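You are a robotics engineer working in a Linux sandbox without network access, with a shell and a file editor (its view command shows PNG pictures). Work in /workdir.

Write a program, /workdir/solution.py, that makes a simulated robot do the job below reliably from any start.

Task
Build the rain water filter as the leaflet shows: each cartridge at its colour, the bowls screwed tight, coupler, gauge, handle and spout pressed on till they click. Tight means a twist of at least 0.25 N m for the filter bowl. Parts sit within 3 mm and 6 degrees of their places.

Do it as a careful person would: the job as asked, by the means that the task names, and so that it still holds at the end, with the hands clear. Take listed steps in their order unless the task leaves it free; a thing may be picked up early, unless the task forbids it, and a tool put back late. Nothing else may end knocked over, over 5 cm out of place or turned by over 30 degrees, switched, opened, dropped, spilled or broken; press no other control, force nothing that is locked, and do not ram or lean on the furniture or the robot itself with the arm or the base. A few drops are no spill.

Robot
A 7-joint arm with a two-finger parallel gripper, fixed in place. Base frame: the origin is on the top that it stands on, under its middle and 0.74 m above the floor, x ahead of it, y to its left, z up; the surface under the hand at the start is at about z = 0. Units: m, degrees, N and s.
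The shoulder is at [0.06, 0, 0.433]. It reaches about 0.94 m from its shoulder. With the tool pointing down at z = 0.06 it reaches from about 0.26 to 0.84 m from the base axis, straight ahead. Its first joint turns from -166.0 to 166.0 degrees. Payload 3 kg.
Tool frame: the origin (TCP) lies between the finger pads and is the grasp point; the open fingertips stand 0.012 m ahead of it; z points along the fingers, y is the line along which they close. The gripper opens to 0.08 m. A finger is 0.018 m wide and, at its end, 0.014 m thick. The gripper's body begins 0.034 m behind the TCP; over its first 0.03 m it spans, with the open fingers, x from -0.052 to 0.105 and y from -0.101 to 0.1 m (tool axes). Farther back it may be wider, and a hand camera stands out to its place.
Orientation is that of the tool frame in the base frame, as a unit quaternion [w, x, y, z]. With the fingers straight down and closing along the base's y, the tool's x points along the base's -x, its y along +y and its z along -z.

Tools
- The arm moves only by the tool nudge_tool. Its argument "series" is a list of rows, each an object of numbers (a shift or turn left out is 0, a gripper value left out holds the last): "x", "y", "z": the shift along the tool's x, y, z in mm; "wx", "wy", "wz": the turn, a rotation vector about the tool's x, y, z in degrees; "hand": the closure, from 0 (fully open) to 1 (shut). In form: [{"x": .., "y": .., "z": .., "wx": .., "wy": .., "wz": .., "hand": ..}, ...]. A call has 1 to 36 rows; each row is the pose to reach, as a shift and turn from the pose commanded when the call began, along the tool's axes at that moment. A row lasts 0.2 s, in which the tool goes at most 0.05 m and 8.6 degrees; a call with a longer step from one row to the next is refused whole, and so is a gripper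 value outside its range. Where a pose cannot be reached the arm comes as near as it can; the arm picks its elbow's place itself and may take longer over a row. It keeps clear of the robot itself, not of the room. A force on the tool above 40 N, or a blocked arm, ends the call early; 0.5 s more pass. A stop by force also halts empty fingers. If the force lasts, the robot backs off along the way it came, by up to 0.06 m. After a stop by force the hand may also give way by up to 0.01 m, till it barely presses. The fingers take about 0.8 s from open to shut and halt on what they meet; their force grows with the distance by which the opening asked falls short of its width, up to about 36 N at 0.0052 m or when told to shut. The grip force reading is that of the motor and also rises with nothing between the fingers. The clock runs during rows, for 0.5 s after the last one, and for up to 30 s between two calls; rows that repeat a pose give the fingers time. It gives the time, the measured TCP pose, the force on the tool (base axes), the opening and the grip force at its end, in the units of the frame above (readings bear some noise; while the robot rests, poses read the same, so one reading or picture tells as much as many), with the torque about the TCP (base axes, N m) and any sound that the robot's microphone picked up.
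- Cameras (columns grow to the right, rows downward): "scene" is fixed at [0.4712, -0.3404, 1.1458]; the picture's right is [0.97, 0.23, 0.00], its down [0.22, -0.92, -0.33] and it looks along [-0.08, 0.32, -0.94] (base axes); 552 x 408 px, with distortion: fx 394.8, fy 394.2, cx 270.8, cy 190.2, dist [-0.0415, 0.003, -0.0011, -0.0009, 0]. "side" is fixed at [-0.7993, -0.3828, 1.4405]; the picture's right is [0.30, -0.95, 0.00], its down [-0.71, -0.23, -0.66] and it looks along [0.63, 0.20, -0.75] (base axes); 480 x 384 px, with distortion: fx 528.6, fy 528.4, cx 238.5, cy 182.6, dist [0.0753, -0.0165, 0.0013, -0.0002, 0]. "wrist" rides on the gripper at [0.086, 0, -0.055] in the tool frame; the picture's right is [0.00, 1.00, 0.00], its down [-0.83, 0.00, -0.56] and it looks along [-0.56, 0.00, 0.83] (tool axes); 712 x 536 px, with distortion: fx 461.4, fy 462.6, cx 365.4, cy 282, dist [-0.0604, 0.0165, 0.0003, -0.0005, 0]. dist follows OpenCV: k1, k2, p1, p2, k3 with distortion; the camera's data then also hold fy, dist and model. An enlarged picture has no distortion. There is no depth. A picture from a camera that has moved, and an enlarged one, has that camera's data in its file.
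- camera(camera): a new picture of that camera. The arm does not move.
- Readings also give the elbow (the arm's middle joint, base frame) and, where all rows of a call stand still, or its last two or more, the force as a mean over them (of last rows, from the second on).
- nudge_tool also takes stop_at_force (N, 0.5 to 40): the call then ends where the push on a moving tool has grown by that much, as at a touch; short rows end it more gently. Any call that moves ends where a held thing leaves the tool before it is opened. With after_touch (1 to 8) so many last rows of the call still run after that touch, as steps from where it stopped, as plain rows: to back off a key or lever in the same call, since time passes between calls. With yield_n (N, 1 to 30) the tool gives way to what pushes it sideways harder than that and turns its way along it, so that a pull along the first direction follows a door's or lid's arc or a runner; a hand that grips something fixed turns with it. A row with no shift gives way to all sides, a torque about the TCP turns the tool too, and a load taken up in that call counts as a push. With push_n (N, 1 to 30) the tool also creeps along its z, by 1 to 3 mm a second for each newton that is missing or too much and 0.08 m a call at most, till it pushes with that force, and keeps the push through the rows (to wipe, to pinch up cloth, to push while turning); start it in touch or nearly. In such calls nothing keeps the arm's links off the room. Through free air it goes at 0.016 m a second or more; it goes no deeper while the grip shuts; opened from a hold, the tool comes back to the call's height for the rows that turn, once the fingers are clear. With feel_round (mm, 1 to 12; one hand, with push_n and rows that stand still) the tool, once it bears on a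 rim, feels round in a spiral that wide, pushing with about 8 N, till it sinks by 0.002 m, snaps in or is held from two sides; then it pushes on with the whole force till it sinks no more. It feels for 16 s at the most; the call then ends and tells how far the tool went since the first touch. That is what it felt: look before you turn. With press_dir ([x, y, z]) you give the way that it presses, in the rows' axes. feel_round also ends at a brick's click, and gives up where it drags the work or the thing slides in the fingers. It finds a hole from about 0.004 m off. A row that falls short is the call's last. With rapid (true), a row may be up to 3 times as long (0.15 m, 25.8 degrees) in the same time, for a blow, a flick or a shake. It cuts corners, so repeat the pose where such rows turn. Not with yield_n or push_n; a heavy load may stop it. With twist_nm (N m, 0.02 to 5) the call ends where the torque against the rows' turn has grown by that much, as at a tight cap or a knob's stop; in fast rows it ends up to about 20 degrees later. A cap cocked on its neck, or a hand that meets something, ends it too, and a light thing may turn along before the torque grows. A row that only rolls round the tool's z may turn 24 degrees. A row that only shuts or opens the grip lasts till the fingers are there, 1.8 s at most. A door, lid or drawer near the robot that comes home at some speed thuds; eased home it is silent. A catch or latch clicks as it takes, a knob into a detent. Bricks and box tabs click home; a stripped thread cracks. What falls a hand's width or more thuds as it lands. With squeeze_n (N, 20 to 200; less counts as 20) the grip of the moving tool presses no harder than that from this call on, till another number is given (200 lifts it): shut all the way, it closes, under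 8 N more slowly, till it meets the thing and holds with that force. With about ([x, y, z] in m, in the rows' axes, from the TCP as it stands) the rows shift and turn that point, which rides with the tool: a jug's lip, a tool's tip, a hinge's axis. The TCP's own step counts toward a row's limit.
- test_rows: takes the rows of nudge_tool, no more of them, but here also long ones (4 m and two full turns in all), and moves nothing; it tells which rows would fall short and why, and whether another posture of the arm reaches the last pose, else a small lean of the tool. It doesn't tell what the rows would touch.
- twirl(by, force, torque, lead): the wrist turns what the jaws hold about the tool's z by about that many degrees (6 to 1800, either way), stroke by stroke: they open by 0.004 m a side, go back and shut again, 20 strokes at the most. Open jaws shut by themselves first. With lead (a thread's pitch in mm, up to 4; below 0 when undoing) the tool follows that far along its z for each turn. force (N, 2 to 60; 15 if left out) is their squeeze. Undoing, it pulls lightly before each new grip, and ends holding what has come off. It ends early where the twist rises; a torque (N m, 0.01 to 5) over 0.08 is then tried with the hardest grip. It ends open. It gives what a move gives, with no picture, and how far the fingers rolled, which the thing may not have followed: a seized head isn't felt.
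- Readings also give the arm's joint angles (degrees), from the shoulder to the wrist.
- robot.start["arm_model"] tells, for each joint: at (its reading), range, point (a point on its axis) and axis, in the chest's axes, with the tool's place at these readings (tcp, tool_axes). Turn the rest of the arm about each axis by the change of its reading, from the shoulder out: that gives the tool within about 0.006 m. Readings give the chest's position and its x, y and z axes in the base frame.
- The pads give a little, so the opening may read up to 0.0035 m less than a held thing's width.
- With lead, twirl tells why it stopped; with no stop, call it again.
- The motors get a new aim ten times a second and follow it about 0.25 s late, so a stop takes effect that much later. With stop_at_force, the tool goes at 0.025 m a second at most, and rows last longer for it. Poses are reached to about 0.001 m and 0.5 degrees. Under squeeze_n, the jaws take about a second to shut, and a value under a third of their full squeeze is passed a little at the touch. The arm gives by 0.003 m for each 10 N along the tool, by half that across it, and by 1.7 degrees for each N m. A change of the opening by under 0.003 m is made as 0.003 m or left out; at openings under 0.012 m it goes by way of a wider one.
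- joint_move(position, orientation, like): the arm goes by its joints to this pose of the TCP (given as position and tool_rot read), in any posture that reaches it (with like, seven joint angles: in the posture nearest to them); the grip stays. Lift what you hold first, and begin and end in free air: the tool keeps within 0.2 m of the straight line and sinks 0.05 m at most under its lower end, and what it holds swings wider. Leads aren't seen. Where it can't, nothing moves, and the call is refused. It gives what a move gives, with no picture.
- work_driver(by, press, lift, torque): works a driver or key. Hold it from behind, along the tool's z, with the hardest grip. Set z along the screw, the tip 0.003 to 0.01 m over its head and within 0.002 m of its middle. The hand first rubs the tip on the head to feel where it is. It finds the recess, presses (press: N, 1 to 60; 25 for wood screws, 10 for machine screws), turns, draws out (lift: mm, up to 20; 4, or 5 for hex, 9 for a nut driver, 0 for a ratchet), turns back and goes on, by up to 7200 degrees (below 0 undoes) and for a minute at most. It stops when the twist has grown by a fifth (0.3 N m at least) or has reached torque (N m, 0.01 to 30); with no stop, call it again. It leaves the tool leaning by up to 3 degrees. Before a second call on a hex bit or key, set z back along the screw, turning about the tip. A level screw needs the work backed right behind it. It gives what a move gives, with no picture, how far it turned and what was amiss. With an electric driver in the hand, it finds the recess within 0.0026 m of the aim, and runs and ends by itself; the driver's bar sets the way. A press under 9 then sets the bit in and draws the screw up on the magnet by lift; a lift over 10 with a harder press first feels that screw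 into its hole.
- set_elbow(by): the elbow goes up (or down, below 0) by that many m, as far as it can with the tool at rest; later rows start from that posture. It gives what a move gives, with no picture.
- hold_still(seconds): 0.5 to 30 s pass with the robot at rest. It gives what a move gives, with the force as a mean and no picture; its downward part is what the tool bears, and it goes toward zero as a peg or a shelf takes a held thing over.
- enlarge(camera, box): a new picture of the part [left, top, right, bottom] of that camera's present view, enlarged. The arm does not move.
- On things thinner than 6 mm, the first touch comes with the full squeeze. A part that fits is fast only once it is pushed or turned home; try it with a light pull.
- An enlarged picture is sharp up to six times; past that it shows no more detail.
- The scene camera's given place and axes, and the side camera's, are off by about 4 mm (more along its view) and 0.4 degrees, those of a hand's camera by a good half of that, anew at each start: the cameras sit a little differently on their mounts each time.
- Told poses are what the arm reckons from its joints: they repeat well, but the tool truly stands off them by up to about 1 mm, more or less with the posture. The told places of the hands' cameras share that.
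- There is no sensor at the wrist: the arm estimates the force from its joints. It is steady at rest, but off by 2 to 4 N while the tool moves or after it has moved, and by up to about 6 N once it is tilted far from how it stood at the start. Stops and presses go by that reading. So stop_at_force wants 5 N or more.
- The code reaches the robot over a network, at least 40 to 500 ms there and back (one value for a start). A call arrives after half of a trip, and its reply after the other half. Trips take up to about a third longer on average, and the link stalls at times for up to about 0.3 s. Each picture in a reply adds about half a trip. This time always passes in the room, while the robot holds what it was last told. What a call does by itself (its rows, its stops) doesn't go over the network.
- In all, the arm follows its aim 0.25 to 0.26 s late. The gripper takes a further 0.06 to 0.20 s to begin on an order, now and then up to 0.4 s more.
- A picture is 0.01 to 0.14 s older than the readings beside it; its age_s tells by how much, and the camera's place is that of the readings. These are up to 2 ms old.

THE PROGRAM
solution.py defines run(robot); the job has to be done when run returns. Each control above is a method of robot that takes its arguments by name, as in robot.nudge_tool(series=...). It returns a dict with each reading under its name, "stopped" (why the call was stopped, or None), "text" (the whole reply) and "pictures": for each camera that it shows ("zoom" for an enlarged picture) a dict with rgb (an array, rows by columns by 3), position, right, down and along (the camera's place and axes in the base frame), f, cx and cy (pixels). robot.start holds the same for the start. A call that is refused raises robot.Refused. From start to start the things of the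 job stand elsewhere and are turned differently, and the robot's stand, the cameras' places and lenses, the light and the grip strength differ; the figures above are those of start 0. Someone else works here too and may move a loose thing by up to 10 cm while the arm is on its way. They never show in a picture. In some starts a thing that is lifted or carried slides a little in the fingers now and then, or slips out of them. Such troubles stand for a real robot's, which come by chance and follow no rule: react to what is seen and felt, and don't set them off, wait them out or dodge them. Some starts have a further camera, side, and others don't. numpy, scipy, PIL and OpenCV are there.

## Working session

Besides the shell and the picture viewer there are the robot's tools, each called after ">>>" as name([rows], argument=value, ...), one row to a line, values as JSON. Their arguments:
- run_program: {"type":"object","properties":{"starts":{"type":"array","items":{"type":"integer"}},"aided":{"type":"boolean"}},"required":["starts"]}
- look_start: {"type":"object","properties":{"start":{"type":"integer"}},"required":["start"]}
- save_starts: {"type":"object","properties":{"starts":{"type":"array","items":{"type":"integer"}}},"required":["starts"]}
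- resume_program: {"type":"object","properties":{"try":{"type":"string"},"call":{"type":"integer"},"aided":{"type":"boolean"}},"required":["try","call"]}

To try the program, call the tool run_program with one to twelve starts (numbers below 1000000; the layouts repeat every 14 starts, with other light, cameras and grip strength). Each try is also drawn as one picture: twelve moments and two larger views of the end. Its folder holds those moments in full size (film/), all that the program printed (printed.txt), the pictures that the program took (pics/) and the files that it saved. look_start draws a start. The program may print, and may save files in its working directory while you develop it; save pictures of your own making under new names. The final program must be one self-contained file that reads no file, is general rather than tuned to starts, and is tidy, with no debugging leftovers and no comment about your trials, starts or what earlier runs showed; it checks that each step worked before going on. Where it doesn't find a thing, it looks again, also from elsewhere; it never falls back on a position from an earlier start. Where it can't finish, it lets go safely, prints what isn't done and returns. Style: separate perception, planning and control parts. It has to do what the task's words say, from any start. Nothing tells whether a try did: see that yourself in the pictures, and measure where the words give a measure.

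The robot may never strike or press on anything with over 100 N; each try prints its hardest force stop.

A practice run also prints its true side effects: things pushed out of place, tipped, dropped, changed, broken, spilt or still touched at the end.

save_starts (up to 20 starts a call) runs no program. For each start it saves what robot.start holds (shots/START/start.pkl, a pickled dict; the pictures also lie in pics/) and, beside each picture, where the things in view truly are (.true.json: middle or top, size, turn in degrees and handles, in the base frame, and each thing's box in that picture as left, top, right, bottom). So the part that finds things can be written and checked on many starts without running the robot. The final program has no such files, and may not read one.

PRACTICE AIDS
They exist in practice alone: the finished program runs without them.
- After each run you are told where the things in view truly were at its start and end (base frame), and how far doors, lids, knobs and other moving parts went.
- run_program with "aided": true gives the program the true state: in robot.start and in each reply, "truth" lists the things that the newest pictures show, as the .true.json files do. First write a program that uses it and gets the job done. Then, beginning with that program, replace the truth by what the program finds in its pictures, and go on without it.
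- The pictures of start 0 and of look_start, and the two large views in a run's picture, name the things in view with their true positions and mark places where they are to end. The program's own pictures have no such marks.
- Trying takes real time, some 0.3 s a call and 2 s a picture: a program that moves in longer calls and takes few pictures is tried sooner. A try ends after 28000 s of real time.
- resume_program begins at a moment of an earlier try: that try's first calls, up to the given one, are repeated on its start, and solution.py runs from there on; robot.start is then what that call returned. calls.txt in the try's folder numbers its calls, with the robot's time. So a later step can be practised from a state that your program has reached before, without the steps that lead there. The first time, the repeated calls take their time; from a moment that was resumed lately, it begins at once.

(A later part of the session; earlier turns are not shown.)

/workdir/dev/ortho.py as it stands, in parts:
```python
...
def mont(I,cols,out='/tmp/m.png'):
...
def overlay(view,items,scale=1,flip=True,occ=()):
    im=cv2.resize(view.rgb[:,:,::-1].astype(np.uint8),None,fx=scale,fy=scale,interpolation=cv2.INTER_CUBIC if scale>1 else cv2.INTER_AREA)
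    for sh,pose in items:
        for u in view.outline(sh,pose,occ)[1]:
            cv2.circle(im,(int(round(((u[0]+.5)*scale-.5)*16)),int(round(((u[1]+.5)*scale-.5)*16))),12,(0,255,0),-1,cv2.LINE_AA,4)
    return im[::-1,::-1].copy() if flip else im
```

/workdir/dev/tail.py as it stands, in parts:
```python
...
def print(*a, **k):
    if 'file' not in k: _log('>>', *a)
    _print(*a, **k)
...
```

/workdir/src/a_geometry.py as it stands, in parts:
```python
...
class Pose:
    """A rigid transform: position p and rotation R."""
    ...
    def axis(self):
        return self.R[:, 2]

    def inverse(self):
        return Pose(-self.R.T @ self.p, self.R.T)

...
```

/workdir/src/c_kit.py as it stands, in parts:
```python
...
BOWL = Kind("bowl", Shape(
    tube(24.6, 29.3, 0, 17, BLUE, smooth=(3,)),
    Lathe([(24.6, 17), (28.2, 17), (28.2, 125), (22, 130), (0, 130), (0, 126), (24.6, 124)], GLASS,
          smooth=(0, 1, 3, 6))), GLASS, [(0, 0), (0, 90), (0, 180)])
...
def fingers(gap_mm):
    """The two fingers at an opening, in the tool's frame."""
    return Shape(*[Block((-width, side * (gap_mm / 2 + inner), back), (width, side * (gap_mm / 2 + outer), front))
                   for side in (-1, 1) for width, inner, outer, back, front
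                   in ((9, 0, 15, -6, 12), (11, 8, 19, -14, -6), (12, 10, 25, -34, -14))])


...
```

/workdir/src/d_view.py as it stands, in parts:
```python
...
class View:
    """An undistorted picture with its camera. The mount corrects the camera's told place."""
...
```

View /tmp/m.png

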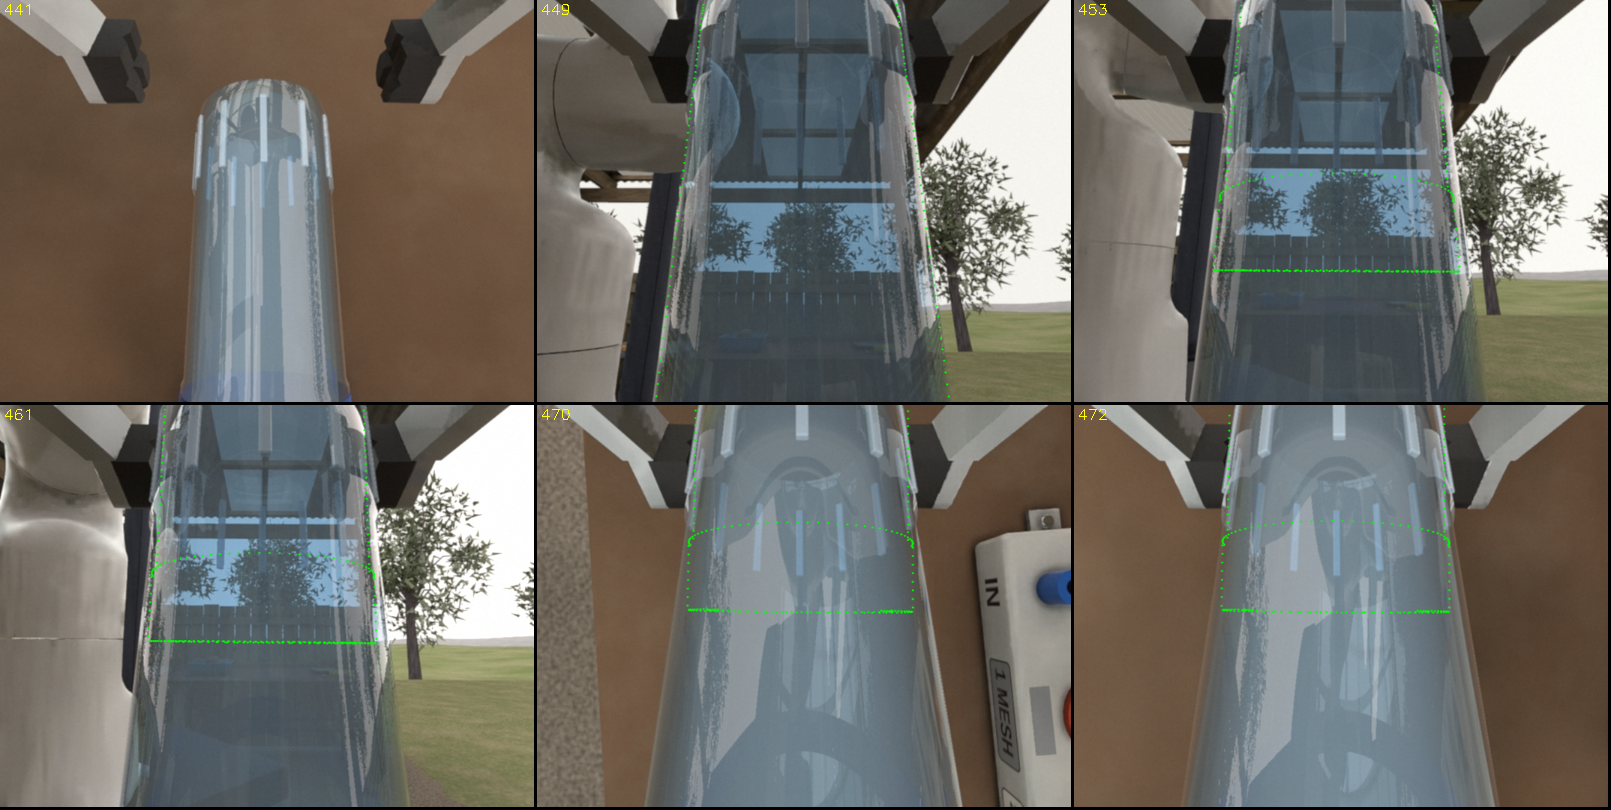

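```bash
cd /workdir && grep -h "fit_held bowl" runs/037*/log.txt runs/038_start{59,60,63,65,69}/log.txt | awk '{$1="";$2="";$3="";$4="";print}' | tr '\n' ';' | cut -c1-5000; echo; awk '/===== bowl/{f=1} f' runs/038_start60/log.txt | grep -v -E "twist|shut gap 5[678]" | cut -c1-200 | head -90
```

```text
    0.49 d [-1.3 -0.7 0.1] [ 0.2 -1.3 0.1];    0.46 d [ 0.2 -0. 0.2] [-0.3 0.9 -0.4];    0.55 d [ 0.1 -1.2 4.6] [ 0.3 -1.5 -0.5];    0.57 d [ 0.2 -0.2 0.5] [ 0. -0.3 -0.1];    0.60 d [-6.5 -2.2 -5.2] [ 0.4 -3.5 0.4];    0.67 d [2.4 0.5 4.4] [-0.2 2.7 -0.7];    0.70 d [0.2 2.4 0. ] [-0.5 0.1 -0.8];    0.71 d [-1.2 -0.2 -1.1] [ 0.1 -0.2 0.1];    0.65 d [-3.9 -0.6 -2.9] [ 0.3 -2.4 0.4];    0.73 d [-2.7 -1.7 -3.2] [ 0.5 -1.7 0.6];    0.71 d [1.4 0.5 1.5] [-0.2 0.8 -0.2];    0.60 d [-0.7 -1.1 -0.2] [ 0.4 -0.8 0.4];    0.64 d [0.6 0. 1.7] [-0. -0.5 -0. ];    0.72 d [-0.4 -0.1 0.1] [ 0. -0.1 -0.1];    0.72 d [-2.1 -0.1 0.4] [-0. 0.5 0.2];    0.76 d [ 0.4 -0.1 0.8] [ 0. 0.4 -0. ];    0.78 d [-2. 0.6 1.2] [-0.2 0.6 -0.2];    0.81 d [ 0.1 0.6 -0.4] [-0.1 -0.3 -0.2];    0.81 d [ 0.5 -0.3 1.3] [0.1 0.7 0.2];    0.73 d [-0.8 -0.7 0.7] [0.2 1.3 0.4];    0.78 d [-0.4 -0.3 -0.5] [ 0.1 -0.5 0.1];    0.57 d [-0.2 0.4 0.4] [-0. 0.1 -0.1];    0.54 d [-0.5 -0.3 0.2] [-0. 0.5 -0.1];    0.64 d [-2.4 -0. 5. ] [-0. -2.5 0. ];    0.65 d [0.8 0. 0.9] [ 0. -0.3 -0.1];    0.66 d [ 1. -0. 0.2] [ 0. 0.1 -0. ];    0.61 d [ 1. 0.4 -0.2] [-0. 0.7 0. ];    0.70 d [ 1.3 -0.9 1.1] [0.2 1. 0.3];    0.80 d [ 0.1 0.8 -0. ] [-0.2 0.1 -0.4];    0.80 d [-0.3 -1. 1.1] [0.3 0.2 0.4];    0.62 d [-1.7 0.1 4.4] [ 0. -1.8 -0.1];    0.73 d [-0.9 -0.4 1.3] [ 0.1 -0.7 -0.1];    0.74 d [-1.5 0.2 -0.3] [-0.1 0.5 -0.3];    0.80 d [ 0.2 -0.5 1.9] [0.1 0.8 0.3];    0.59 d [ 0.5 -0.3 0.7] [0.2 0.9 0.1];    0.55 d [-0.4 -0. 0.2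] [-0. 0.1 -0. ];    0.62 d [-6.5 0.6 -9.7] [-0.1 -5.1 -0.1];    0.67 d [ 3.4 -0.5 8. ] [0.1 4.3 0.1];    0.61 d [-3.4 -1.6 -8.3] [ 0.3 -4.3 0.6];    0.60 d [ 0.2 -0.1 0.6] [0.1 0. 0.3];    0.83 d [ 7.1 -0. 13.1] [-0. 7.7 -0.1];    0.83 d [-0.2 0.2 0.2] [-0. 0.1 0. ];    0.64 d [ 0.6 0.1 -0.6] [-0.4 0.7 -0. ];    0.66 d [-0.4 1.1 -0.1] [-0.5 -0. 0. ];    0.62 d [1.7 1.4 1.5] [-0.1 0. -0. ];    0.59 d [ 2.4 -0.9 -3.2] [ 0.4 1.9 -0.4];    0.63 d [-0.6 -0. 0.1] [-0. -0.1 0. ];    0.66 d [1.3 0.1 0.7] [-0.1 -0.1 0.1];    0.67 d [ 0.4 -0.1 1.2] [ 0.1 -0.1 -0.1];    0.64 d [-0.9 -0.9 1.4] [ 0.2 -1. -0.5];    0.71 d [ 1.4 -0.2 -0.6] [ 0. 0.7 -0. ];    0.65 d [ 0.8 0.8 -0. ] [-0.2 0.6 0.5];    0.53 d [0.4 0.3 0.3] [-0.1 0.1 0.1];    0.61 d [0.8 1. 1.2] [-0.4 0.7 0.4];    0.67 d [-0.4 -0.1 -1.3] [ 0.1 0.5 -0.1];    0.67 d [ 0.3 -0.2 0.1] [0. 0. 0.];    0.57 d [0.6 0.7 1.4] [-0.2 -0.2 0.1];    0.65 d [-0.2 0.1 -0.6] [-0. 0.3 0. ];    0.76 d [-2.3 3. 0.1] [-0.7 0.6 -0.7];    0.84 d [ 0.2 -0.1 -0.3] [-0. -0.2 -0.1];    0.67 d [ 0.4 -1.6 1.3] [ 0. -1.9 -0.8];    0.65 d [-0.2 0.8 1. ] [-0. -0.5 0.4];    0.73 d [-2. 1.1 0.1] [-0. 0.8 -0.1];    0.70 d [1.5 2.7 5.5] [-0.4 2.6 -1.3];    0.63 d [1.1 1.8 2.7] [-0.4 1.5 -1. ];    0.68 d [ 0.3 -0.7 0.5] [0.2 0.1 0.5];    0.60 d [ 0.1 -1.5 1.2] [0.2 1. 0.6];

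 421  846 ===== bowl 3 [741 MB]
 424  854 enter cost 0.4 tilt 30 w 59 pitch 30 p [655. 328. 116.] q [  31.   35.   -2.  117.   -1.   -3. -177.]
 425  856 find_again bowl [656.4 328.4   0.3] d [-1.6 -0.9  0. ] tilt 0
 427  860 find_again bowl [656.4 328.3   0.5] d [ 0.1 -0.   0.2] tilt 0
 434  873 enter cost 0.5 tilt 30 w 59 pitch 30 p [314.   8. 168.] q [  7. -26.  -6. 157.  -1.  79.   3.]
 435  875 fit_held bowl 0.59 d [ 0.5 -0.3  0.7] [0.2 0.9 0.1]
 435  875 correction manifold [ 0.1   0.53 -0.11] [ 0.04 -0.01  0.02]
 437  883 fit_held bowl 0.55 d [-0.4 -0.   0.2] [-0.   0.1 -0. ]
 437  883 correction manifold [0.19 0.01 0.  ] [0.08 0.01 0.01]
 439  891 nudge_tool STOP stopped in row 28: the force on the tool changed by as much as was ask None F [0.5, -3.1, -0.4] p [0.313, 0.0076, 0.1699]
 441  893 press limit 8.0 load [ 2.5 -4.6  8.4] over floor 6.6
 445  900 correction manifold [-0.03  0.16  0.09] [ 0.07 -0.03 -0.05]
 445  901 height_at bowl 2.6
 448  924 enter cost 3.8 tilt 30 w 59 pitch 30 p [311.   8. 158.] q [  4. -12.   5. 164. -12.  57. -13.]
 449  925 correction manifold [0.06 0.42 0.08] [ 0.07 -0.04  0.01]
 509 1044 nudge_tool STOP stopped in row 3: the torque grew by the amount asked; the commanded p None F [0.3, 3.1, -0.9] p [0.3119, 0.0081, 0.1586]
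 515 1054 correction manifold [0.19 0.06 0.29] [ 0.12 -0.05 -0.03]
 515 1055 height_at bowl 1.2
 515 1055 ===== bowl 2 [741 MB]
 519 1058 enter cost 0.7 tilt 30 w 59 pitch 60 p [561. 409.  34.] q [ 13.  41.  25. 121.  -0.  -5. -33.]
 520 1059 find_again bowl [613.9 508.2  29.6] d [-1.4 -1.3  0.5] tilt 90
 522 1062 find_again bowl [614.6 509.4  29.2] d [ 0.7  1.1 -0.4] tilt 90
 530 1077 enter cost 1.5 tilt 60 w 59 pitch 60 p [383.  77. 166.] q [ 16.  10.  -2. 125.  -1. 105.  -1.]
 531 1079 fit_held bowl 0.62 d [-6.5  0.6 -9.7] [-0.1 -5.1 -0.1]
 531 1079 correction manifold [ 0.29  0.77 -0.4 ] [ 0.04 -0.12 -0.02]
 532 1082 nudge_tool STOP stopped in row 10: the force on the tool changed by as much as was ask None F [1.0, 2.5, -5.3] p [0.3809, 0.0769, 0.2824]
 532 1082 >> bowl 2: something is in the way
 533 1085 ===== bowl 2 [741 MB]
 536 1089 enter cost 2.0 tilt 65 w 59 pitch 65 p [381.  76. 167.] q [ 63.  21. -51. 122.   6. 110. -13.]
 537 1090 fit_held bowl 0.67 d [ 3.4 -0.5  8. ] [0.1 4.3 0.1]
 537 1091 correction manifold [ 0.72  0.79 -0.37] [ 0.06 -0.09 -0.  ]
 538 1094 nudge_tool STOP stopped in row 12: the force on the tool changed by as much as was ask None F [0.1, 1.0, -3.6] p [0.3812, 0.0761, 0.2683]
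 538 1094 >> bowl 2: something is in the way
 539 1098 ===== bowl 2 [741 MB]
 542 1102 enter cost 1.9 tilt 61 w 59 pitch 61 p [378.  79. 168.] q [ 37.  -6.   2. 147. -43.  87. -29.]
 543 1104 fit_held bowl 0.61 d [-3.4 -1.6 -8.3] [ 0.3 -4.3  0.6]
 543 1104 correction manifold [-0.74  0.6  -0.42] [ 0.05 -0.11 -0.02]
 544 1107 nudge_tool STOP stopped in row 10: the force on the tool changed by as much as was ask None F [2.9, 0.9, -1.3] p [0.3772, 0.0785, 0.2826]
 544 1107 >> bowl 2: something is in the way
 545 1110 ===== bowl 2 [741 MB]
 548 1114 enter cost 1.2 tilt 65 w 59 pitch 65 p [402. 372. 115.] q [ 46.  53.  -2.  75.   6. 117.   3.]
 549 1116 fit_held bowl 0.60 d [ 0.2 -0.1  0.6] [0.1 0.  0.3]
 551 1120 fit_held bowl 0.83 d [ 7.1 -0.  13.1] [-0.   7.7 -0.1]
 553 1124 fit_held bowl 0.83 d [-0.2  0.2  0.2] [-0.   0.1  0. ]
 555 1129 nudge_tool STOP stopped in row 30: the force on the tool changed by as much as was ask None F [1.5, 2.9, -1.7] p [0.4036, 0.3722, 0.1154]
 560 1135 enter cost 2.3 tilt 33 w 59 pitch 75 p [768. 407.  38.] q [ 53.  64. -29.  70.  -5.  33. -49.]
 561 1136 find_again bowl [781.2 337.8  29.9] d [-3.  -0.4  0.2] tilt 90
 563 1139 find_again bowl [781.3 337.8  29.4] d [ 0.1 -0.1 -0.5] tilt 90
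 567 1145 nudge_tool STOP stopped in row 5: the held thing left the tool; the commanded pose is  None F [2.3, -0.5, 0.9] p [0.7634, 0.406, 0.1106]
 568 1147 >> bowl 2: it has slipped out of the fingers
 568 1147 ===== bowl 2 [741 MB]
 570 1149 find_parts missing ['bowl']
 572 1153 study bowl [846. 407.  28.] doubt True shade 0.00
 572 1153 find_parts missing []
 574 1157 find_again bowl [854.6 343.3  29.3] d [-1.3  0.5  0.7] tilt 90
 574 1157 study bowl [845. 408.  29.] doubt False shade 0.00
 577 1330 enter cost 2.5 tilt 45 w 0 pitch 45 p [778. 444.  62.] q [  34.   59.   -3.   78.    0.   -2. -177.]
 584 1341 find_parts missing ['bowl']
 586 1345 study bowl [863. 410.  28.] doubt False shade 0.00
 586 1345 find_parts missing []
 589 1477 enter cost 3.4 tilt 45 w 0 pitch 45 p [817. 334.  54.] q [  33.   58.  -14.   83.   -7.   -4. -157.]
 596 1489 find_parts missing ['bowl']
 598 1492 study bowl [864. 413.  29.] doubt False shade 0.00
 598 1492 find_parts missing []
 601 1647 enter cost 4.2 tilt 45 w 0 pitch 45 p [821. 342.  67.] q [ 18.  55.   9.  83.   3.  -2. -13.]
 607 1658 find_parts missing ['bowl']
 609 1660 find_parts missing ['bowl']
 628 1683 study bowl [866. 412.  29.] doubt False shade 0.00
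 628 1683 find_parts missing []
 628 1843 >> bowl 2: the hand cannot get at it
 628 1843 ===== bowl 1 [741 MB]
 633 1858 find_again bowl [874.9 347.6  29. ] d [-1.9 -0.7 -0.8] tilt 90
 633 1858 study bowl [863. 412.  29.] doubt False shade 0.00
 637 1862 enter cost 0.0 tilt 0 w 59 pitch 0 p [400. 370. 114.] q [  48.   16.   -1.  137.    1.   27. -173.]
 638 1863 find_again bowl [396.6 369.1   0.4] d [-3.4 -0.9  0.4] tilt 0
 640 1866 find_again bowl [396.6 369.3   0.8] d [0.  0.2 0.3] tilt 0
 647 1875 enter cost 0.1 tilt 0 w 59 pitch 0 p [445. 143. 166.] q [  23.  -16.   -3.  151.   -1.   44. -189.]
 648 1877 fit_held bowl 0.64 d [ 0.6  0.1 -0.6] [-0.4  0.7 -0. ]
 648 1877 correction manifold [0.69 0.   0.17] [ 0.05 -0.07 -0.04]
 650 1885 fit_held bowl 0.66 d [-0.4  1.1 -0.1] [-0.5 -0.   0. ]
 650 1885 correction manifold [ 0.33 -0.3   0.17] [ 0.05 -0.16 -0.04]
 652 1893 nudge_tool STOP stopped in row 27: the force on the tool changed by as much as was ask None F [1.6, 2.8, 0.5] p [0.445, 0.142, 0.167]
 654 1896 press limit 8.0 load [-4.1 -0.5  9.7] over floor 7.5
 658 1902 correction manifold [ 0.57 -0.16  0.08] [ 0.07 -0.04  0.05]
 658 1903 height_at bowl 4.8
 661 1908 enter cost 1.5 tilt 0 w 59 pitch 0 p [445. 143. 158.] q [ -13.   -1.   33.  154.    2.   27. -161.]
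 662 1909 correction manifold [ 0.13 -0.16 -0.  ] [ 0.06 -0.04  0.06]
 691 1979 nudge_tool STOP stopped in row 4: the torque grew by the amount asked; the commanded p None F [-0.2, 1.6, -0.2] p [0.4447, 0.142, 0.157]
 698 1988 correction manifold [ 0.09  0.03 -0.19] [ 0.05 -0.03  0.06]
 698 1988 height_at bowl -0.3
```

```bash
cd /workdir && cat dev/heldset.py | head -40; cat src/e_fit.py; sed -n 1,115p src/d_view.py
```

```text
exec(open('/workdir/dev/lib.py').read())
import io,re
NAMED={k.name:k for k in list(globals().values()) if isinstance(k,Kind)}; NAMED.update({"seat "+s.name:s for st in LEAFLET for s in st}); NAMED.update({k:v for k,v in globals().items() if isinstance(v,type)})
class U(pickle.Unpickler):
    def persistent_load(s,k): return NAMED[k]
out=[]
for run in sys.argv[1:]:
    ns={int(l.split()[0]) for l in open(f'/workdir/runs/{run}/log.txt') if ' fit_held ' in l}
    S={m:b for m,b in stream(f'/workdir/runs/{run}/looks.pkl') if m in ns}; last=None
    for m,name,kw,r in stream(f'/workdir/runs/{run}/calls.pkl'):
        if 'joint angles' in r: last=r
        if m in S:
            st=U(io.BytesIO(S[m])).load(); h=st['held']; t=Pose.of_reading(last)
            out.append(dict(run=run,n=m,pic=r['pictures']['zoom'],mount=(st['mount'].p,st['mount'].R),cast=st['cast'],gap=last['finger_gap'],tool=(t.p,t.R),kind=h.kind.name,pose=(h.pose.p,h.pose.R),width=st['grasp'].width))
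pickle.dump(out,open('/tmp/held.pkl','wb')); import collections; print(len(out),collections.Counter(o['kind'] for o in out))
class Fit:
    """A fitted pose and the share of its edges that the pictures bear out."""

    def __init__(self, pose, support):
        self.pose, self.support = pose, support


class Sighting:
    """How far the edges in a view lie from those of a shape at some pose (metres, at the shape)."""

    FAINT = 0.02  # edge strength that counts half

    def __init__(self, view, shape, pose, screens, window):
        self.points, pixels, normals = view.outline(shape, pose, screens)
        scale = view.pixel_size(pose(shape.centre))
        sigma = max(window / scale, 0.8)
        reach = int(2.5 * sigma) + 2
        profile = view.edge_profiles(pixels, normals, reach)
        middle = profile[:, 1:-1]
        peak = (middle >= profile[:, :-2]) & (middle > profile[:, 2:])
        merit = peak * middle / (middle + 3 * self.FAINT) * np.exp(-0.5 * (np.arange(1 - reach, reach) / sigma) ** 2)
        rows, pick = np.arange(len(pixels)), merit.argmax(1) + 1
        before, top, after = (profile[rows, pick + k] for k in (-1, 0, 1))
        fraction = np.clip(0.5 * (after - before) / np.maximum(2 * top - before - after, 1e-6), -0.5, 0.5)
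        self.miss, self.sigma = (pick - reach + fraction) * scale, sigma * scale
        self.strength = (merit.max(1) > 0) * top ** 2 / (top ** 2 + self.FAINT ** 2)
        self.slope = np.column_stack([((view.project(self.points + 1e-4 * way) - pixels) * normals).sum(1)
                                      for way in np.eye(3)]) * scale / 1e-4

    def jacobian(self, frame):
        """How the edges move for shifts along, and turns about, the axes of a frame."""
        return np.hstack([self.slope @ frame.R, np.cross(self.points - frame.p, self.slope) @ frame.R])

    def trust(self, moved):
        return self.strength * np.exp(-0.5 * ((self.miss - moved) / self.sigma) ** 2)


def doubt(shifts, turns):
    """Six spreads, from those of three shifts and of three turns in degrees. Zero holds one fast."""
    return np.concatenate([np.broadcast_to(shifts, 3), np.radians(np.broadcast_to(turns, 3))]) + 1e-9


def best_step(sightings, jacobians, offset, spread):
    """The robust least-squares step that meets the edges, for an offset that has a known spread."""
    step = np.zeros(len(offset))
    for _ in range(4):
        information, pull = np.eye(len(offset)), -offset / spread
        for sighting, jacobian in zip(sightings, jacobians):
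            weight = sighting.trust(jacobian @ step) * min(1.0, 60 / max(len(jacobian), 1)) / (0.6 * sighting.sigma) ** 2
            scaled = jacobian * spread
            information += scaled.T @ (scaled * weight[:, None])
            pull += scaled.T @ (sighting.miss * weight)
        step = np.linalg.solve(information, pull) * spread
    return step


def moved(pose, frame, offset):
    """A pose after three shifts along, and three turns (radians) about, the axes of a frame."""
    return pose.turned(Rotation.from_rotvec(frame.R @ offset[3:]).as_matrix(), frame.p).shifted(frame.R @ offset[:3])


class EdgeFitter:
    """Moves a shape till its edges lie on those of some views.

    The spread is the doubt of the first guess, in a frame: by default the base's axes at the shape's middle.
    The screens are (shape, pose) pairs that may hide it; with less than a share of it seen, its support drops.
    """

    def __init__(self, views, shape, guess, spread, frame=None, screens=(), least_seen=0.6):
        self.shape, self.guess, self.spread, self.screens, self.least_seen = shape, guess, spread, screens, least_seen
        self.frame = frame or Pose(guess(shape.centre))
        self.views = [view for view in views if view.contains(view.project(guess(shape.corners))).any()
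                      or view.contains(view.project(guess(shape.centre)))]

    def search(self, tries):
        """The offset, within the spread, at which the most edges are met: a shrinking random search."""
        random = np.random.default_rng(0)
        best, width = np.zeros(6), 1.6 * self.spread
        for blur in (0.0012, 0.0008, 0.0005):
            pose = moved(self.guess, self.frame, best)
            offsets = np.vstack([np.zeros(6), random.uniform(-1.3, 1.3, (tries, 6)) * width])
            turns = Rotation.from_rotvec(offsets[:, 3:] @ self.frame.R.T).as_matrix()
            pivot = self.frame(best[:3])
            score = -0.006 * (((best + offsets) / self.spread) ** 2)[:, self.spread > 1e-8].sum(1)
            for view in self.views:
                points, _, normals = view.outline(self.shape, pose, self.screens)
                if len(points) < 8:
                    continue
                some = random.permutation(len(points))[:250]
                shifted = (points[some] - pivot) @ turns.transpose(0, 2, 1) + self.frame(best[:3] + offsets[:, None, :3])
                strength = view.edge_strength(view.project(shifted), normals[some], blur / view.pixel_size(pose.p))
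                score += (strength / (strength + Sighting.FAINT)).mean(1) / len(self.views)
            best, width = best + offsets[score.argmax()], width * 0.33
        return best

    def refine(self, offset, windows=(0.0008, 0.0005, 0.0003, 0.0002)):
        for window in windows:
            pose = moved(self.guess, self.frame, offset)
            sightings = [Sighting(view, self.shape, pose, self.screens, window) for view in self.views]
            count = sum(len(sighting.miss) for sighting in sightings)
            if count < 12:
                return Fit(pose, 0.0)
            jacobians = [sighting.jacobian(Pose(self.frame(offset[:3]), self.frame.R)) for sighting in sightings]
            step = best_step(sightings, jacobians, offset, self.spread)
            offset = offset + step
        met = sum(sighting.trust(jacobian @ step).sum() for sighting, jacobian in zip(sightings, jacobians))
        unscreened = sum(len(view.outline(self.shape, pose)[0]) for view in self.views) if self.screens else 0
        return Fit(moved(self.guess, self.frame, offset), met / (max(count, self.least_seen * unscreened) + 6))

    def run(self, tries=1500):
        """The better of a fit from the guess and one from a search about it."""
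        fits = [self.refine(np.zeros(6))] + ([self.refine(self.search(tries))] if tries else [])
        return max(fits, key=lambda fit: fit.support)


def fit_mount(views, things, spread):
    """Corrects the views' cameras alike, together with some things that stand level; returns the correction."""
    spread = np.concatenate([spread] + [doubt((0.005, 0.005, 0), (0, 0, 2))] * len(things))
    offset, cameras, guesses = np.zeros(len(spread)), [view.pose for view in views], [thing.pose for thing in things]
    for window in (0.004, 0.003, 0.002, 0.0015, 0.001, 0.0007, 0.0005, 0.0003, 0.0002):
        sightings, jacobians = [], []
        for view, (index, thing) in itertools.product(views, enumerate(things, 1)):
            screens = [other.body for other in things if other is not thing]
            sightings.append(Sighting(view, *thing.body, screens, window))
            jacobians.append(np.zeros((len(sightings[-1].miss), len(spread))))
            jacobians[-1][:, :6] = -sightings[-1].jacobian(view.pose)
            jacobians[-1][:, 6 * index:6 * index + 6] = sightings[-1].jacobian(Pose(thing.pose.p))
        offset += best_step(sightings, jacobians, offset, spread)
        correction = moved(Pose(), Pose(), offset[:6])
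        for view, camera in zip(views, cameras):
            view.pose = camera @ correction
        for thing, guess, own in zip(things, guesses, offset[6:].reshape(-1, 6)):
            thing.pose = moved(guess, Pose(guess.p), own)
    return correction


# ======================================================================================
# Perception: pictures, finding things by their colours and fitting them to their edges
# ======================================================================================

class View:
    """An undistorted picture with its camera. The mount corrects the camera's told place."""

    # How warm (red against blue) and how green each paint looks under neutral light.
    TINTS = {PLAIN: (0.02, 0.0), GLASS: (-0.24, 0.0), BLUE: (-0.85, -0.06), GREEN: (-0.2, 0.3), RED: (0.85, -0.2),
             BRASS: (1.05, 0.2), WOOD: (0.56, 0.06), TABLE: (0.42, -0.01)}

    def __init__(self, picture, mount=None, cast=(0.05, -0.005), hand=()):
        self.rgb = np.asarray(picture["rgb"], np.uint8)
        axes = np.column_stack([picture["right"], picture["down"], picture["along"]])
        self.told = Pose(picture["position"], Rotation.from_matrix(axes).as_matrix())
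        self.focal = np.array([picture["f"], picture.get("fy", picture["f"])])
        self.middle = np.array([picture["cx"], picture["cy"]])
        self.size = np.array(self.rgb.shape[1::-1])
        self.hand = list(hand)  # (shape, pose) of the fingers
        self.adjust(mount or Pose(), cast)

    def adjust(self, mount, cast):
        self.pose, self.cast = self.told @ mount, np.array(cast)
        self._paints, self._gradients = None, {}

    def project(self, points):
        local = (points - self.pose.p) @ self.pose.R
        return local[..., :2] / np.maximum(local[..., 2:], 0.01) * self.focal + self.middle

    def contains(self, pixels, border=0.0):
        return ((pixels >= border) & (pixels <= self.size - 1 - border)).all(-1)

    def rays(self, pixels):
        return np.column_stack([(pixels - self.middle) / self.focal, np.ones(len(pixels))]) @ self.pose.R.T

    def at_height(self, pixels, z):
        """Where the rays of these pixels meet a level plane."""
        rays = self.rays(pixels)
        return self.pose.p + rays * ((z - self.pose.p[2]) / np.minimum(rays[:, 2], -1e-3))[:, None]

    def pixel_size(self, point):
        return np.linalg.norm(point - self.pose.p) / self.focal[0]

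    def cells(self, pixels):
        """Rows and columns of pixels, and which of them lie in the picture."""
        column, row = np.moveaxis(np.clip(pixels + 0.5, 0, self.size - 1).astype(np.int32), -1, 0)
        return row, column, self.contains(pixels)

    def tints(self):
        red, green, blue = np.moveaxis(np.log(cv2.GaussianBlur(self.rgb.astype(np.float32), (0, 0), 0.7) + 8), -1, 0)
        return np.dstack([red - blue, green - (red + blue) / 2])

    @property
    def paints(self):
        """For each paint, how likely it is at each pixel (0 to 255)."""
        if self._paints is None:
            warm, green = np.moveaxis(self.tints() - self.cast.astype(np.float32), -1, 0)
            fit = np.array([-((warm - w) / 0.14) ** 2 - ((green - g) / 0.045) ** 2
                            for w, g in map(self.TINTS.get, range(len(self.TINTS)))])
            odds = np.exp(fit - fit.max(0))
            self._paints = (255 * odds / odds.sum(0)).astype(np.uint8)
        return self._paints

    def visible(self, points, screens=()):
        """Which points are in the picture and not behind the fingers or another (shape, pose)."""
        seen = self.contains(self.project(points), 4)
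        for shape, pose in [*self.hand, *screens]:
            back = pose.inverse()
            seen[seen] = ~shape.hides(back(points[seen]), back(self.pose.p), 0.001)
        return seen

    def outline(self, shape, pose, screens=()):
        """The edge points of a shape that this view shows, their pixels, and their normals in the picture."""
        eye, scale = pose.inverse()(self.pose.p), self.pixel_size(pose(shape.centre))
        points, tangents = shape.edges(eye, max(5 * scale, min(shape.size / 40, 0.002)))
        keep = self.visible(pose(points), screens)
        keep[keep] = ~shape.hides(points[keep], eye)
        points, tangents = pose(points[keep]), tangents[keep] @ pose.R.T
        pixels = self.project(points)
        along = self.project(points + scale * tangents) - pixels
        keep = np.linalg.norm(along, axis=1) > 0.15
        return points[keep], pixels[keep], unit(along[keep])[:, ::-1] * [1, -1]

    def tone(self):
        return np.sqrt(cv2.GaussianBlur(self.rgb.astype(np.float32), (0, 0), 0.7) / 255 + 0.02)

    def edge_profiles(self, pixels, normals, reach):
        """Edge strength across each edge point, for offsets from -reach to reach pixels."""
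        if len(pixels) == 0:
            return np.zeros((0, 2 * reach + 1))
        offsets = np.arange(-reach - 1, reach + 2)
        line = pixels[:, None] + offsets[:, None] * normals[:, None]
        tangents = normals[:, None, ::-1] * [1, -1]
        tone = sum(cv2.remap(self.tone, (line + side * tangents).astype(np.float32), None,
                             cv2.INTER_LINEAR, borderMode=cv2.BORDER_REPLICATE) for side in (-1.5, 0, 1.5)) / 3
        step = tone[:, 2:] - tone[:, :-2]
        grey = step.mean(-1, keepdims=True)
        return np.sqrt(grey[..., 0] ** 2 + 2 * ((step - grey) ** 2).sum(-1))

    def edge_strength(self, pixels, normals, blur):
        """Strength of edges with the given normals within about blur pixels of the pixels (h, n, 2)."""
        blur = max(round(blur * 2) / 2, 0.5)
        if blur not in self._gradients:
            self._gradients = dict(list(self._gradients.items())[-2:])
            dx, dy = (cv2.Sobel(self.tone, cv2.CV_32F, *order) / 4 for order in ((1, 0), (0, 1)))
            dx, dy = (1.4 * d - 0.85 * d.mean(-1, keepdims=True) for d in (dx, dy))
            tensor = np.dstack([(dx * dx - dy * dy).sum(-1), 2 * (dx * dy).sum(-1)])
            tensor /= np.sqrt(np.linalg.norm(tensor, axis=-1, keepdims=True)) + 0.01
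            self._gradients[blur] = cv2.GaussianBlur(tensor, (0, 0), blur) * np.sqrt(max(blur, 1))
        tensor = cv2.remap(self._gradients[blur], pixels.astype(np.float32), None, cv2.INTER_LINEAR)
        nx, ny = normals.T
        return np.maximum(tensor[..., 0] * (nx * nx - ny * ny) + tensor[..., 1] * 2 * nx * ny, 0)
```

```bash
cd /workdir && python dev/heldset.py $(cd runs; ls -d 037_* 038_*) 2>&1 | tail -1 && cat > /tmp/a.py <<'E'
exec(open('dev/lib.py').read())
H=[h for h in pickle.load(open('/tmp/held.pkl','rb')) if h['kind']=='bowl']
pickle.dump(H,open('/tmp/heldbowl.pkl','wb'))
ims=[]; prev=None
for h in H:
    if prev and prev['run']==h['run'] and h['n']-prev['n']<20: prev=h; continue
    prev=h
    z=dict(h['pic']); z['rgb']=cv2.imdecode(np.frombuffer(z['rgb'],np.uint8),-1)
    tool=Pose(*h['tool']); v=View(z,Pose(*h['mount']),h['cast'],[(fingers(round(1000*h['gap'])),tool)]); P=Pose(*h['pose']); g=P.inverse()@tool
    a=P.axis@tool.R; pitch=np.degrees(np.arctan2(-a[0],-a[2]))
    im=cv2.resize(overlay(v,[(BOWL.shape,P)],1,False),(267,201))[::-1,::-1].copy(); cv2.putText(im,'%s %d p%.0f z%.0f'%(h['run'][-2:],h['n'],pitch,g.p[2]*1000),(3,14),0,.5,(0,255,255),1); ims.append(im)
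print(len(ims)); mont(ims[:36],6)
E
python /tmp/a.py
```

```text
470 Counter({'plug': 107, 'bowl': 84, 'seal': 75, 'cartridge': 70, 'coupler': 45, 'gauge': 27, 'handle': 24, 'spout': 20, 'strainer': 18})
32
```

View /tmp/m.png

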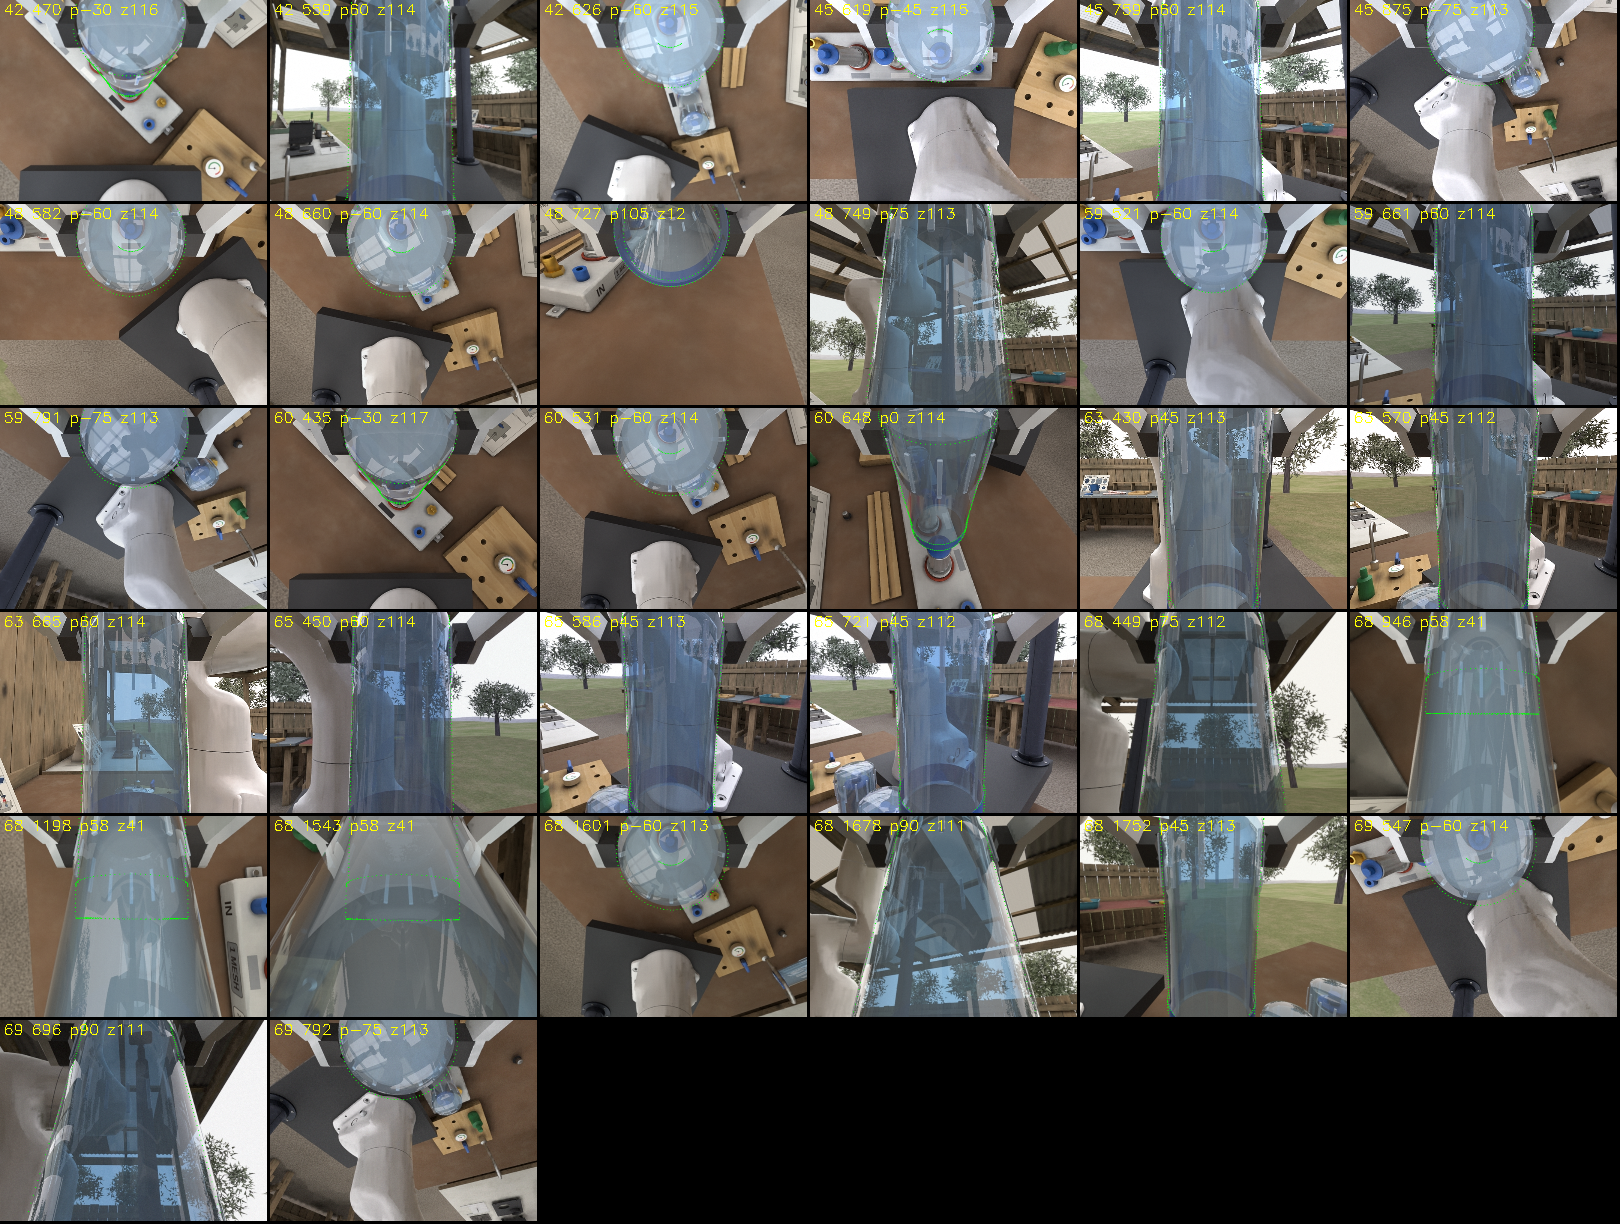

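```bash
cd /workdir && cat > /tmp/a.py <<'E'
exec(open('dev/lib.py').read())
H=pickle.load(open('/tmp/heldbowl.pkl','rb'))
def V(h):
    z=dict(h['pic']); z['rgb']=cv2.imdecode(np.frombuffer(z['rgb'],np.uint8),-1)
    tool=Pose(*h['tool']); return View(z,Pose(*h['mount']),h['cast'],[(fingers(round(1000*h['gap'])),tool)]),tool,Pose(*h['pose'])
ims=[]
for h in H:
    if (h['run'][-2:],h['n']) in (('60',531),('60',537),('60',551),('68',1601),('48',582),('60',648)):
        v,tool,P=V(h); im=overlay(v,[(BOWL.shape,P)],1.4,False)[::-1,::-1][:480,230:760].copy(); cv2.putText(im,'%s %d'%(h['run'][-2:],h['n']),(3,14),0,.5,(0,255,255),1); ims.append(im)
mont(ims,3)
E
python /tmp/a.py; sed -n 1,224p src/b_solids.py
```

```text
# ======================================================================================
# Shapes: solids that know their surface, their distance field and their visible edges
# ======================================================================================

PLAIN, GLASS, BLUE, GREEN, RED, BRASS, WOOD, TABLE = range(8)


def line_points(a, b, spacing):
    """Points along a line, with its direction at each."""
    count = max(2, int(np.linalg.norm(b - a) / spacing))
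    share = (np.arange(count)[:, None] + 0.5) / count
    return a + (b - a) * share, np.tile(unit(b - a), (count, 1))


def steps(start, end, spacing):
    """Evenly spaced values or points from start to end, both included."""
    return np.linspace(start, end, int(np.linalg.norm(np.subtract(end, start)) / spacing) + 2)


def circle(radius, spacing):
    """Level unit vectors, about a spacing apart on a circle."""
    angle = np.linspace(0, 2 * np.pi, max(8, int(2 * np.pi * radius / spacing)), False)
    return np.column_stack([np.cos(angle), np.sin(angle), 0 * angle])


def joined(pieces):
    return tuple(np.concatenate(arrays) for arrays in zip(*pieces))


class Lathe:
    """A solid of revolution about an upright axis; its outline is given as (r, z) in mm."""

    CELL = 0.00025

    def __init__(self, outline, paint=PLAIN, at=(0, 0, 0), smooth=()):
        self.outline = np.array(outline, float) / 1000
        self.paint, self.at = paint, np.array(at, float) / 1000
        self.smooth = smooth  # corners of the outline that show no edge
        self.radius = self.outline[:, 0].max()
        self.bottom, self.top = self.outline[:, 1].min(), self.outline[:, 1].max()
        self.bounds = self.at + [[-self.radius, -self.radius, self.bottom],
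                                 [self.radius, self.radius, self.top]]
        self.sides = [(a, b) for a, b in zip(self.outline, np.roll(self.outline, -1, 0)) if a[0] or b[0]]

    def _field(self):
        r, z = np.meshgrid(np.arange(0, self.radius + 2 * self.CELL, self.CELL),
                           np.arange(self.bottom - self.CELL, self.top + 2 * self.CELL, self.CELL))
        nearest, inside = np.full(r.shape, 1.0), np.zeros(r.shape, bool)
        for (r0, z0), (r1, z1) in self.sides:
            share = np.clip(((r - r0) * (r1 - r0) + (z - z0) * (z1 - z0))
                            / ((r1 - r0) ** 2 + (z1 - z0) ** 2), 0, 1)
            nearest = np.minimum(nearest, np.hypot(r - r0 - share * (r1 - r0), z - z0 - share * (z1 - z0)))
            if z0 != z1:
                inside ^= ((z0 > z) != (z1 > z)) & (r < r0 + (z - z0) * (r1 - r0) / (z1 - z0))
        return np.where(inside, -nearest, nearest)

    def distance(self, points):
        local = points - self.at
        column = np.hypot(local[..., 0], local[..., 1]) / self.CELL
        row = (local[..., 2] - self.bottom) / self.CELL + 1
        near_column = np.minimum(column, self._field.shape[1] - 1)
        near_row = np.clip(row, 0, self._field.shape[0] - 1)
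        field = self._field[(near_row + 0.5).astype(int), (near_column + 0.5).astype(int)]
        beyond = np.hypot(column - near_column, row - near_row) * self.CELL
        return np.where(beyond > 0, np.hypot(field, beyond), field)

    def surface(self, spacing):
        pieces = []
        for a, b in self.sides:
            along = unit(b - a)
            for r, z in steps(a, b, spacing)[:-1]:
                out = circle(r, spacing)[:None if r else 1]
                pieces.append((self.at + out * r + Z * z, out * along[1] - Z * along[0]))
        return joined(pieces)

    def edges(self, eye, spacing):
        eye = eye - self.at
        found = []
        for index, (r, z) in enumerate(self.outline):
            if r > 0 and index not in self.smooth:
                out = circle(r, spacing)
                found.append((out * r + Z * z, np.cross(Z, out)))
        for (r0, z0), (r1, z1) in self.sides:
            if z1 - z0 < 0.0015 or min(r0, r1) == 0:
                continue
            cosine = (r0 + (r1 - r0) / (z1 - z0) * (eye[2] - z0)) / max(np.hypot(*eye[:2]), 1e-6)
            for side in (-1, 1) if abs(cosine) < 1 else ():
                out = heading(bearing(eye) + side * math.degrees(math.acos(cosine)))
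                found.append(line_points(out * r0 + Z * z0, out * r1 + Z * z1, spacing))
        return [(points + self.at, tangents) for points, tangents in found]


class Block:
    """A box between two corners (mm), with edges rounded to the given radius."""

    def __init__(self, low, high, paint=PLAIN, rounding=0.0):
        self.bounds = np.sort(np.array([low, high], float), axis=0) / 1000
        self.paint, self.rounding = paint, rounding / 1000
        self.centre = self.bounds.mean(0)
        self.half = (self.bounds[1] - self.bounds[0]) / 2 - self.rounding

    def distance(self, points):
        beyond = np.abs(points - self.centre) - self.half
        outside = np.maximum(beyond, 0)
        return np.sqrt((outside * outside).sum(-1)) + np.minimum(beyond.max(-1), 0) - self.rounding

    def surface(self, spacing):
        pieces = []
        for axis, end in itertools.product(range(3), (0, 1)):
            lines = [steps(low, high, spacing) for low, high in self.bounds.T]
            lines[axis] = self.bounds[end, axis]
            points = np.stack(np.meshgrid(*lines), -1).reshape(-1, 3)
            pieces.append((points, np.tile(np.eye(3)[axis] * (2 * end - 1), (len(points), 1))))
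        return joined(pieces)

    def edges(self, eye, spacing):
        found = []
        for along, signs in itertools.product(range(3), itertools.product((-1, 1), repeat=2)):
            out = np.insert(np.array(signs, float), along, 0.0)
            way = np.eye(3)[along]
            middle = self.centre + out * self.half
            normal = unit(np.cross(way, eye - middle))
            normal *= np.sign(normal @ out)
            if (normal * out < 0).any():
                if self.rounding > 0:
                    continue
                normal = unit(out)
            middle = middle + normal * self.rounding
            found.append(line_points(middle - way * self.half, middle + way * self.half, spacing))
        return found


class Rod:
    """A straight round rod between two points (mm)."""

    def __init__(self, start, end, radius, paint=PLAIN):
        self.start, self.end = np.array([start, end], float) / 1000
        self.radius, self.paint = radius / 1000, paint
        self.bounds = np.sort([self.start, self.end], axis=0) + [[-self.radius], [self.radius]]

    def distance(self, points):
        span = self.end - self.start
        share = np.clip((points - self.start) @ span / (span @ span), 0, 1)
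        return np.linalg.norm(points - self.start - share[..., None] * span, axis=-1) - self.radius

    def surface(self, spacing):
        out = circle(self.radius, spacing) @ axes_about(self.end - self.start).T
        return joined([(middle + out * self.radius, out) for middle in steps(self.start, self.end, spacing)])

    def edges(self, eye, spacing):
        out = unit(np.cross(self.end - self.start, eye - self.start)) * self.radius
        return [line_points(self.start + side, self.end + side, spacing) for side in (out, -out)]


class Leaning:
    """A solid that is given in a frame of its own."""

    def __init__(self, solid, pose):
        self.solid, self.pose, self.paint = solid, pose, solid.paint
        corners = pose(list(itertools.product(*solid.bounds.T)))
        self.bounds = np.array([corners.min(0), corners.max(0)])

    def distance(self, points):
        return self.solid.distance(self.pose.inverse()(points))

    def surface(self, spacing):
        points, normals = self.solid.surface(spacing)
        return self.pose(points), normals @ self.pose.R.T

    def edges(self, eye, spacing):
        return [(self.pose(points), tangents @ self.pose.R.T)
                for points, tangents in self.solid.edges(self.pose.inverse()(eye), spacing)]


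class Shape:
    """A rigid body: solids whose edges are looked for, and solids that are only in the way."""

    def __init__(self, *seen, unseen=()):
        self.seen, self.solids = list(seen), list(seen) + list(unseen)
        corners = np.concatenate([solid.bounds for solid in self.solids])
        self.bounds = np.array([corners.min(0), corners.max(0)])
        self.centre, self.corners = self.bounds.mean(0), np.array(list(itertools.product(*self.bounds.T)))
        self.size = np.linalg.norm(self.bounds[1] - self.centre)

    def distance(self, points):
        return np.min([solid.distance(points) for solid in self.solids], axis=0)

    @functools.cache
    def surface(self, spacing):
        """Points on the outside, with the normal and the paint at each."""
        pieces = [(*solid.surface(spacing), solid.paint) for solid in self.solids]
        points, normals, paints = joined([(p, n, np.full(len(p), paint)) for p, n, paint in pieces])
        bare = self.distance(points + 0.001 * normals) > 0
        return points[bare], normals[bare], paints[bare]

    def points(self, spacing):
        return self.surface(spacing)[0]

    def hulls(self):
        """For each solid, its paint and some points that span it."""
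        return [(solid.paint, solid.surface(np.ptp(solid.bounds, axis=0).max() / 6)[0]) for solid in self.solids]

    def edges(self, eye, spacing):
        return joined([edge for solid in self.seen for edge in solid.edges(eye, spacing)])

    def hides(self, points, eye, skin=-0.0003):
        """Which of the points lie behind this body for the eye (all in the body's frame)."""
        hidden = np.zeros(len(points), bool)
        rays = eye - points
        rays[np.abs(rays) < 1e-9] = 1e-9
        for solid in self.solids:
            grown = solid.bounds + np.array([[-1], [1]]) * max(skin, 0)
            cuts = (grown[:, None] - points) / rays
            enter, leave = np.maximum(cuts.min(0).max(1), 0), np.minimum(cuts.max(0).min(1), 1)
            crossing = np.flatnonzero((enter < leave) & ~hidden)
            if len(crossing):
                share = enter[crossing, None] + np.outer((leave - enter)[crossing], np.linspace(0, 1, 40) ** 1.5)
                samples = points[crossing, None] + share[..., None] * rays[crossing, None]
                hidden[crossing] = solid.distance(samples).min(1) < skin
        return hidden
```

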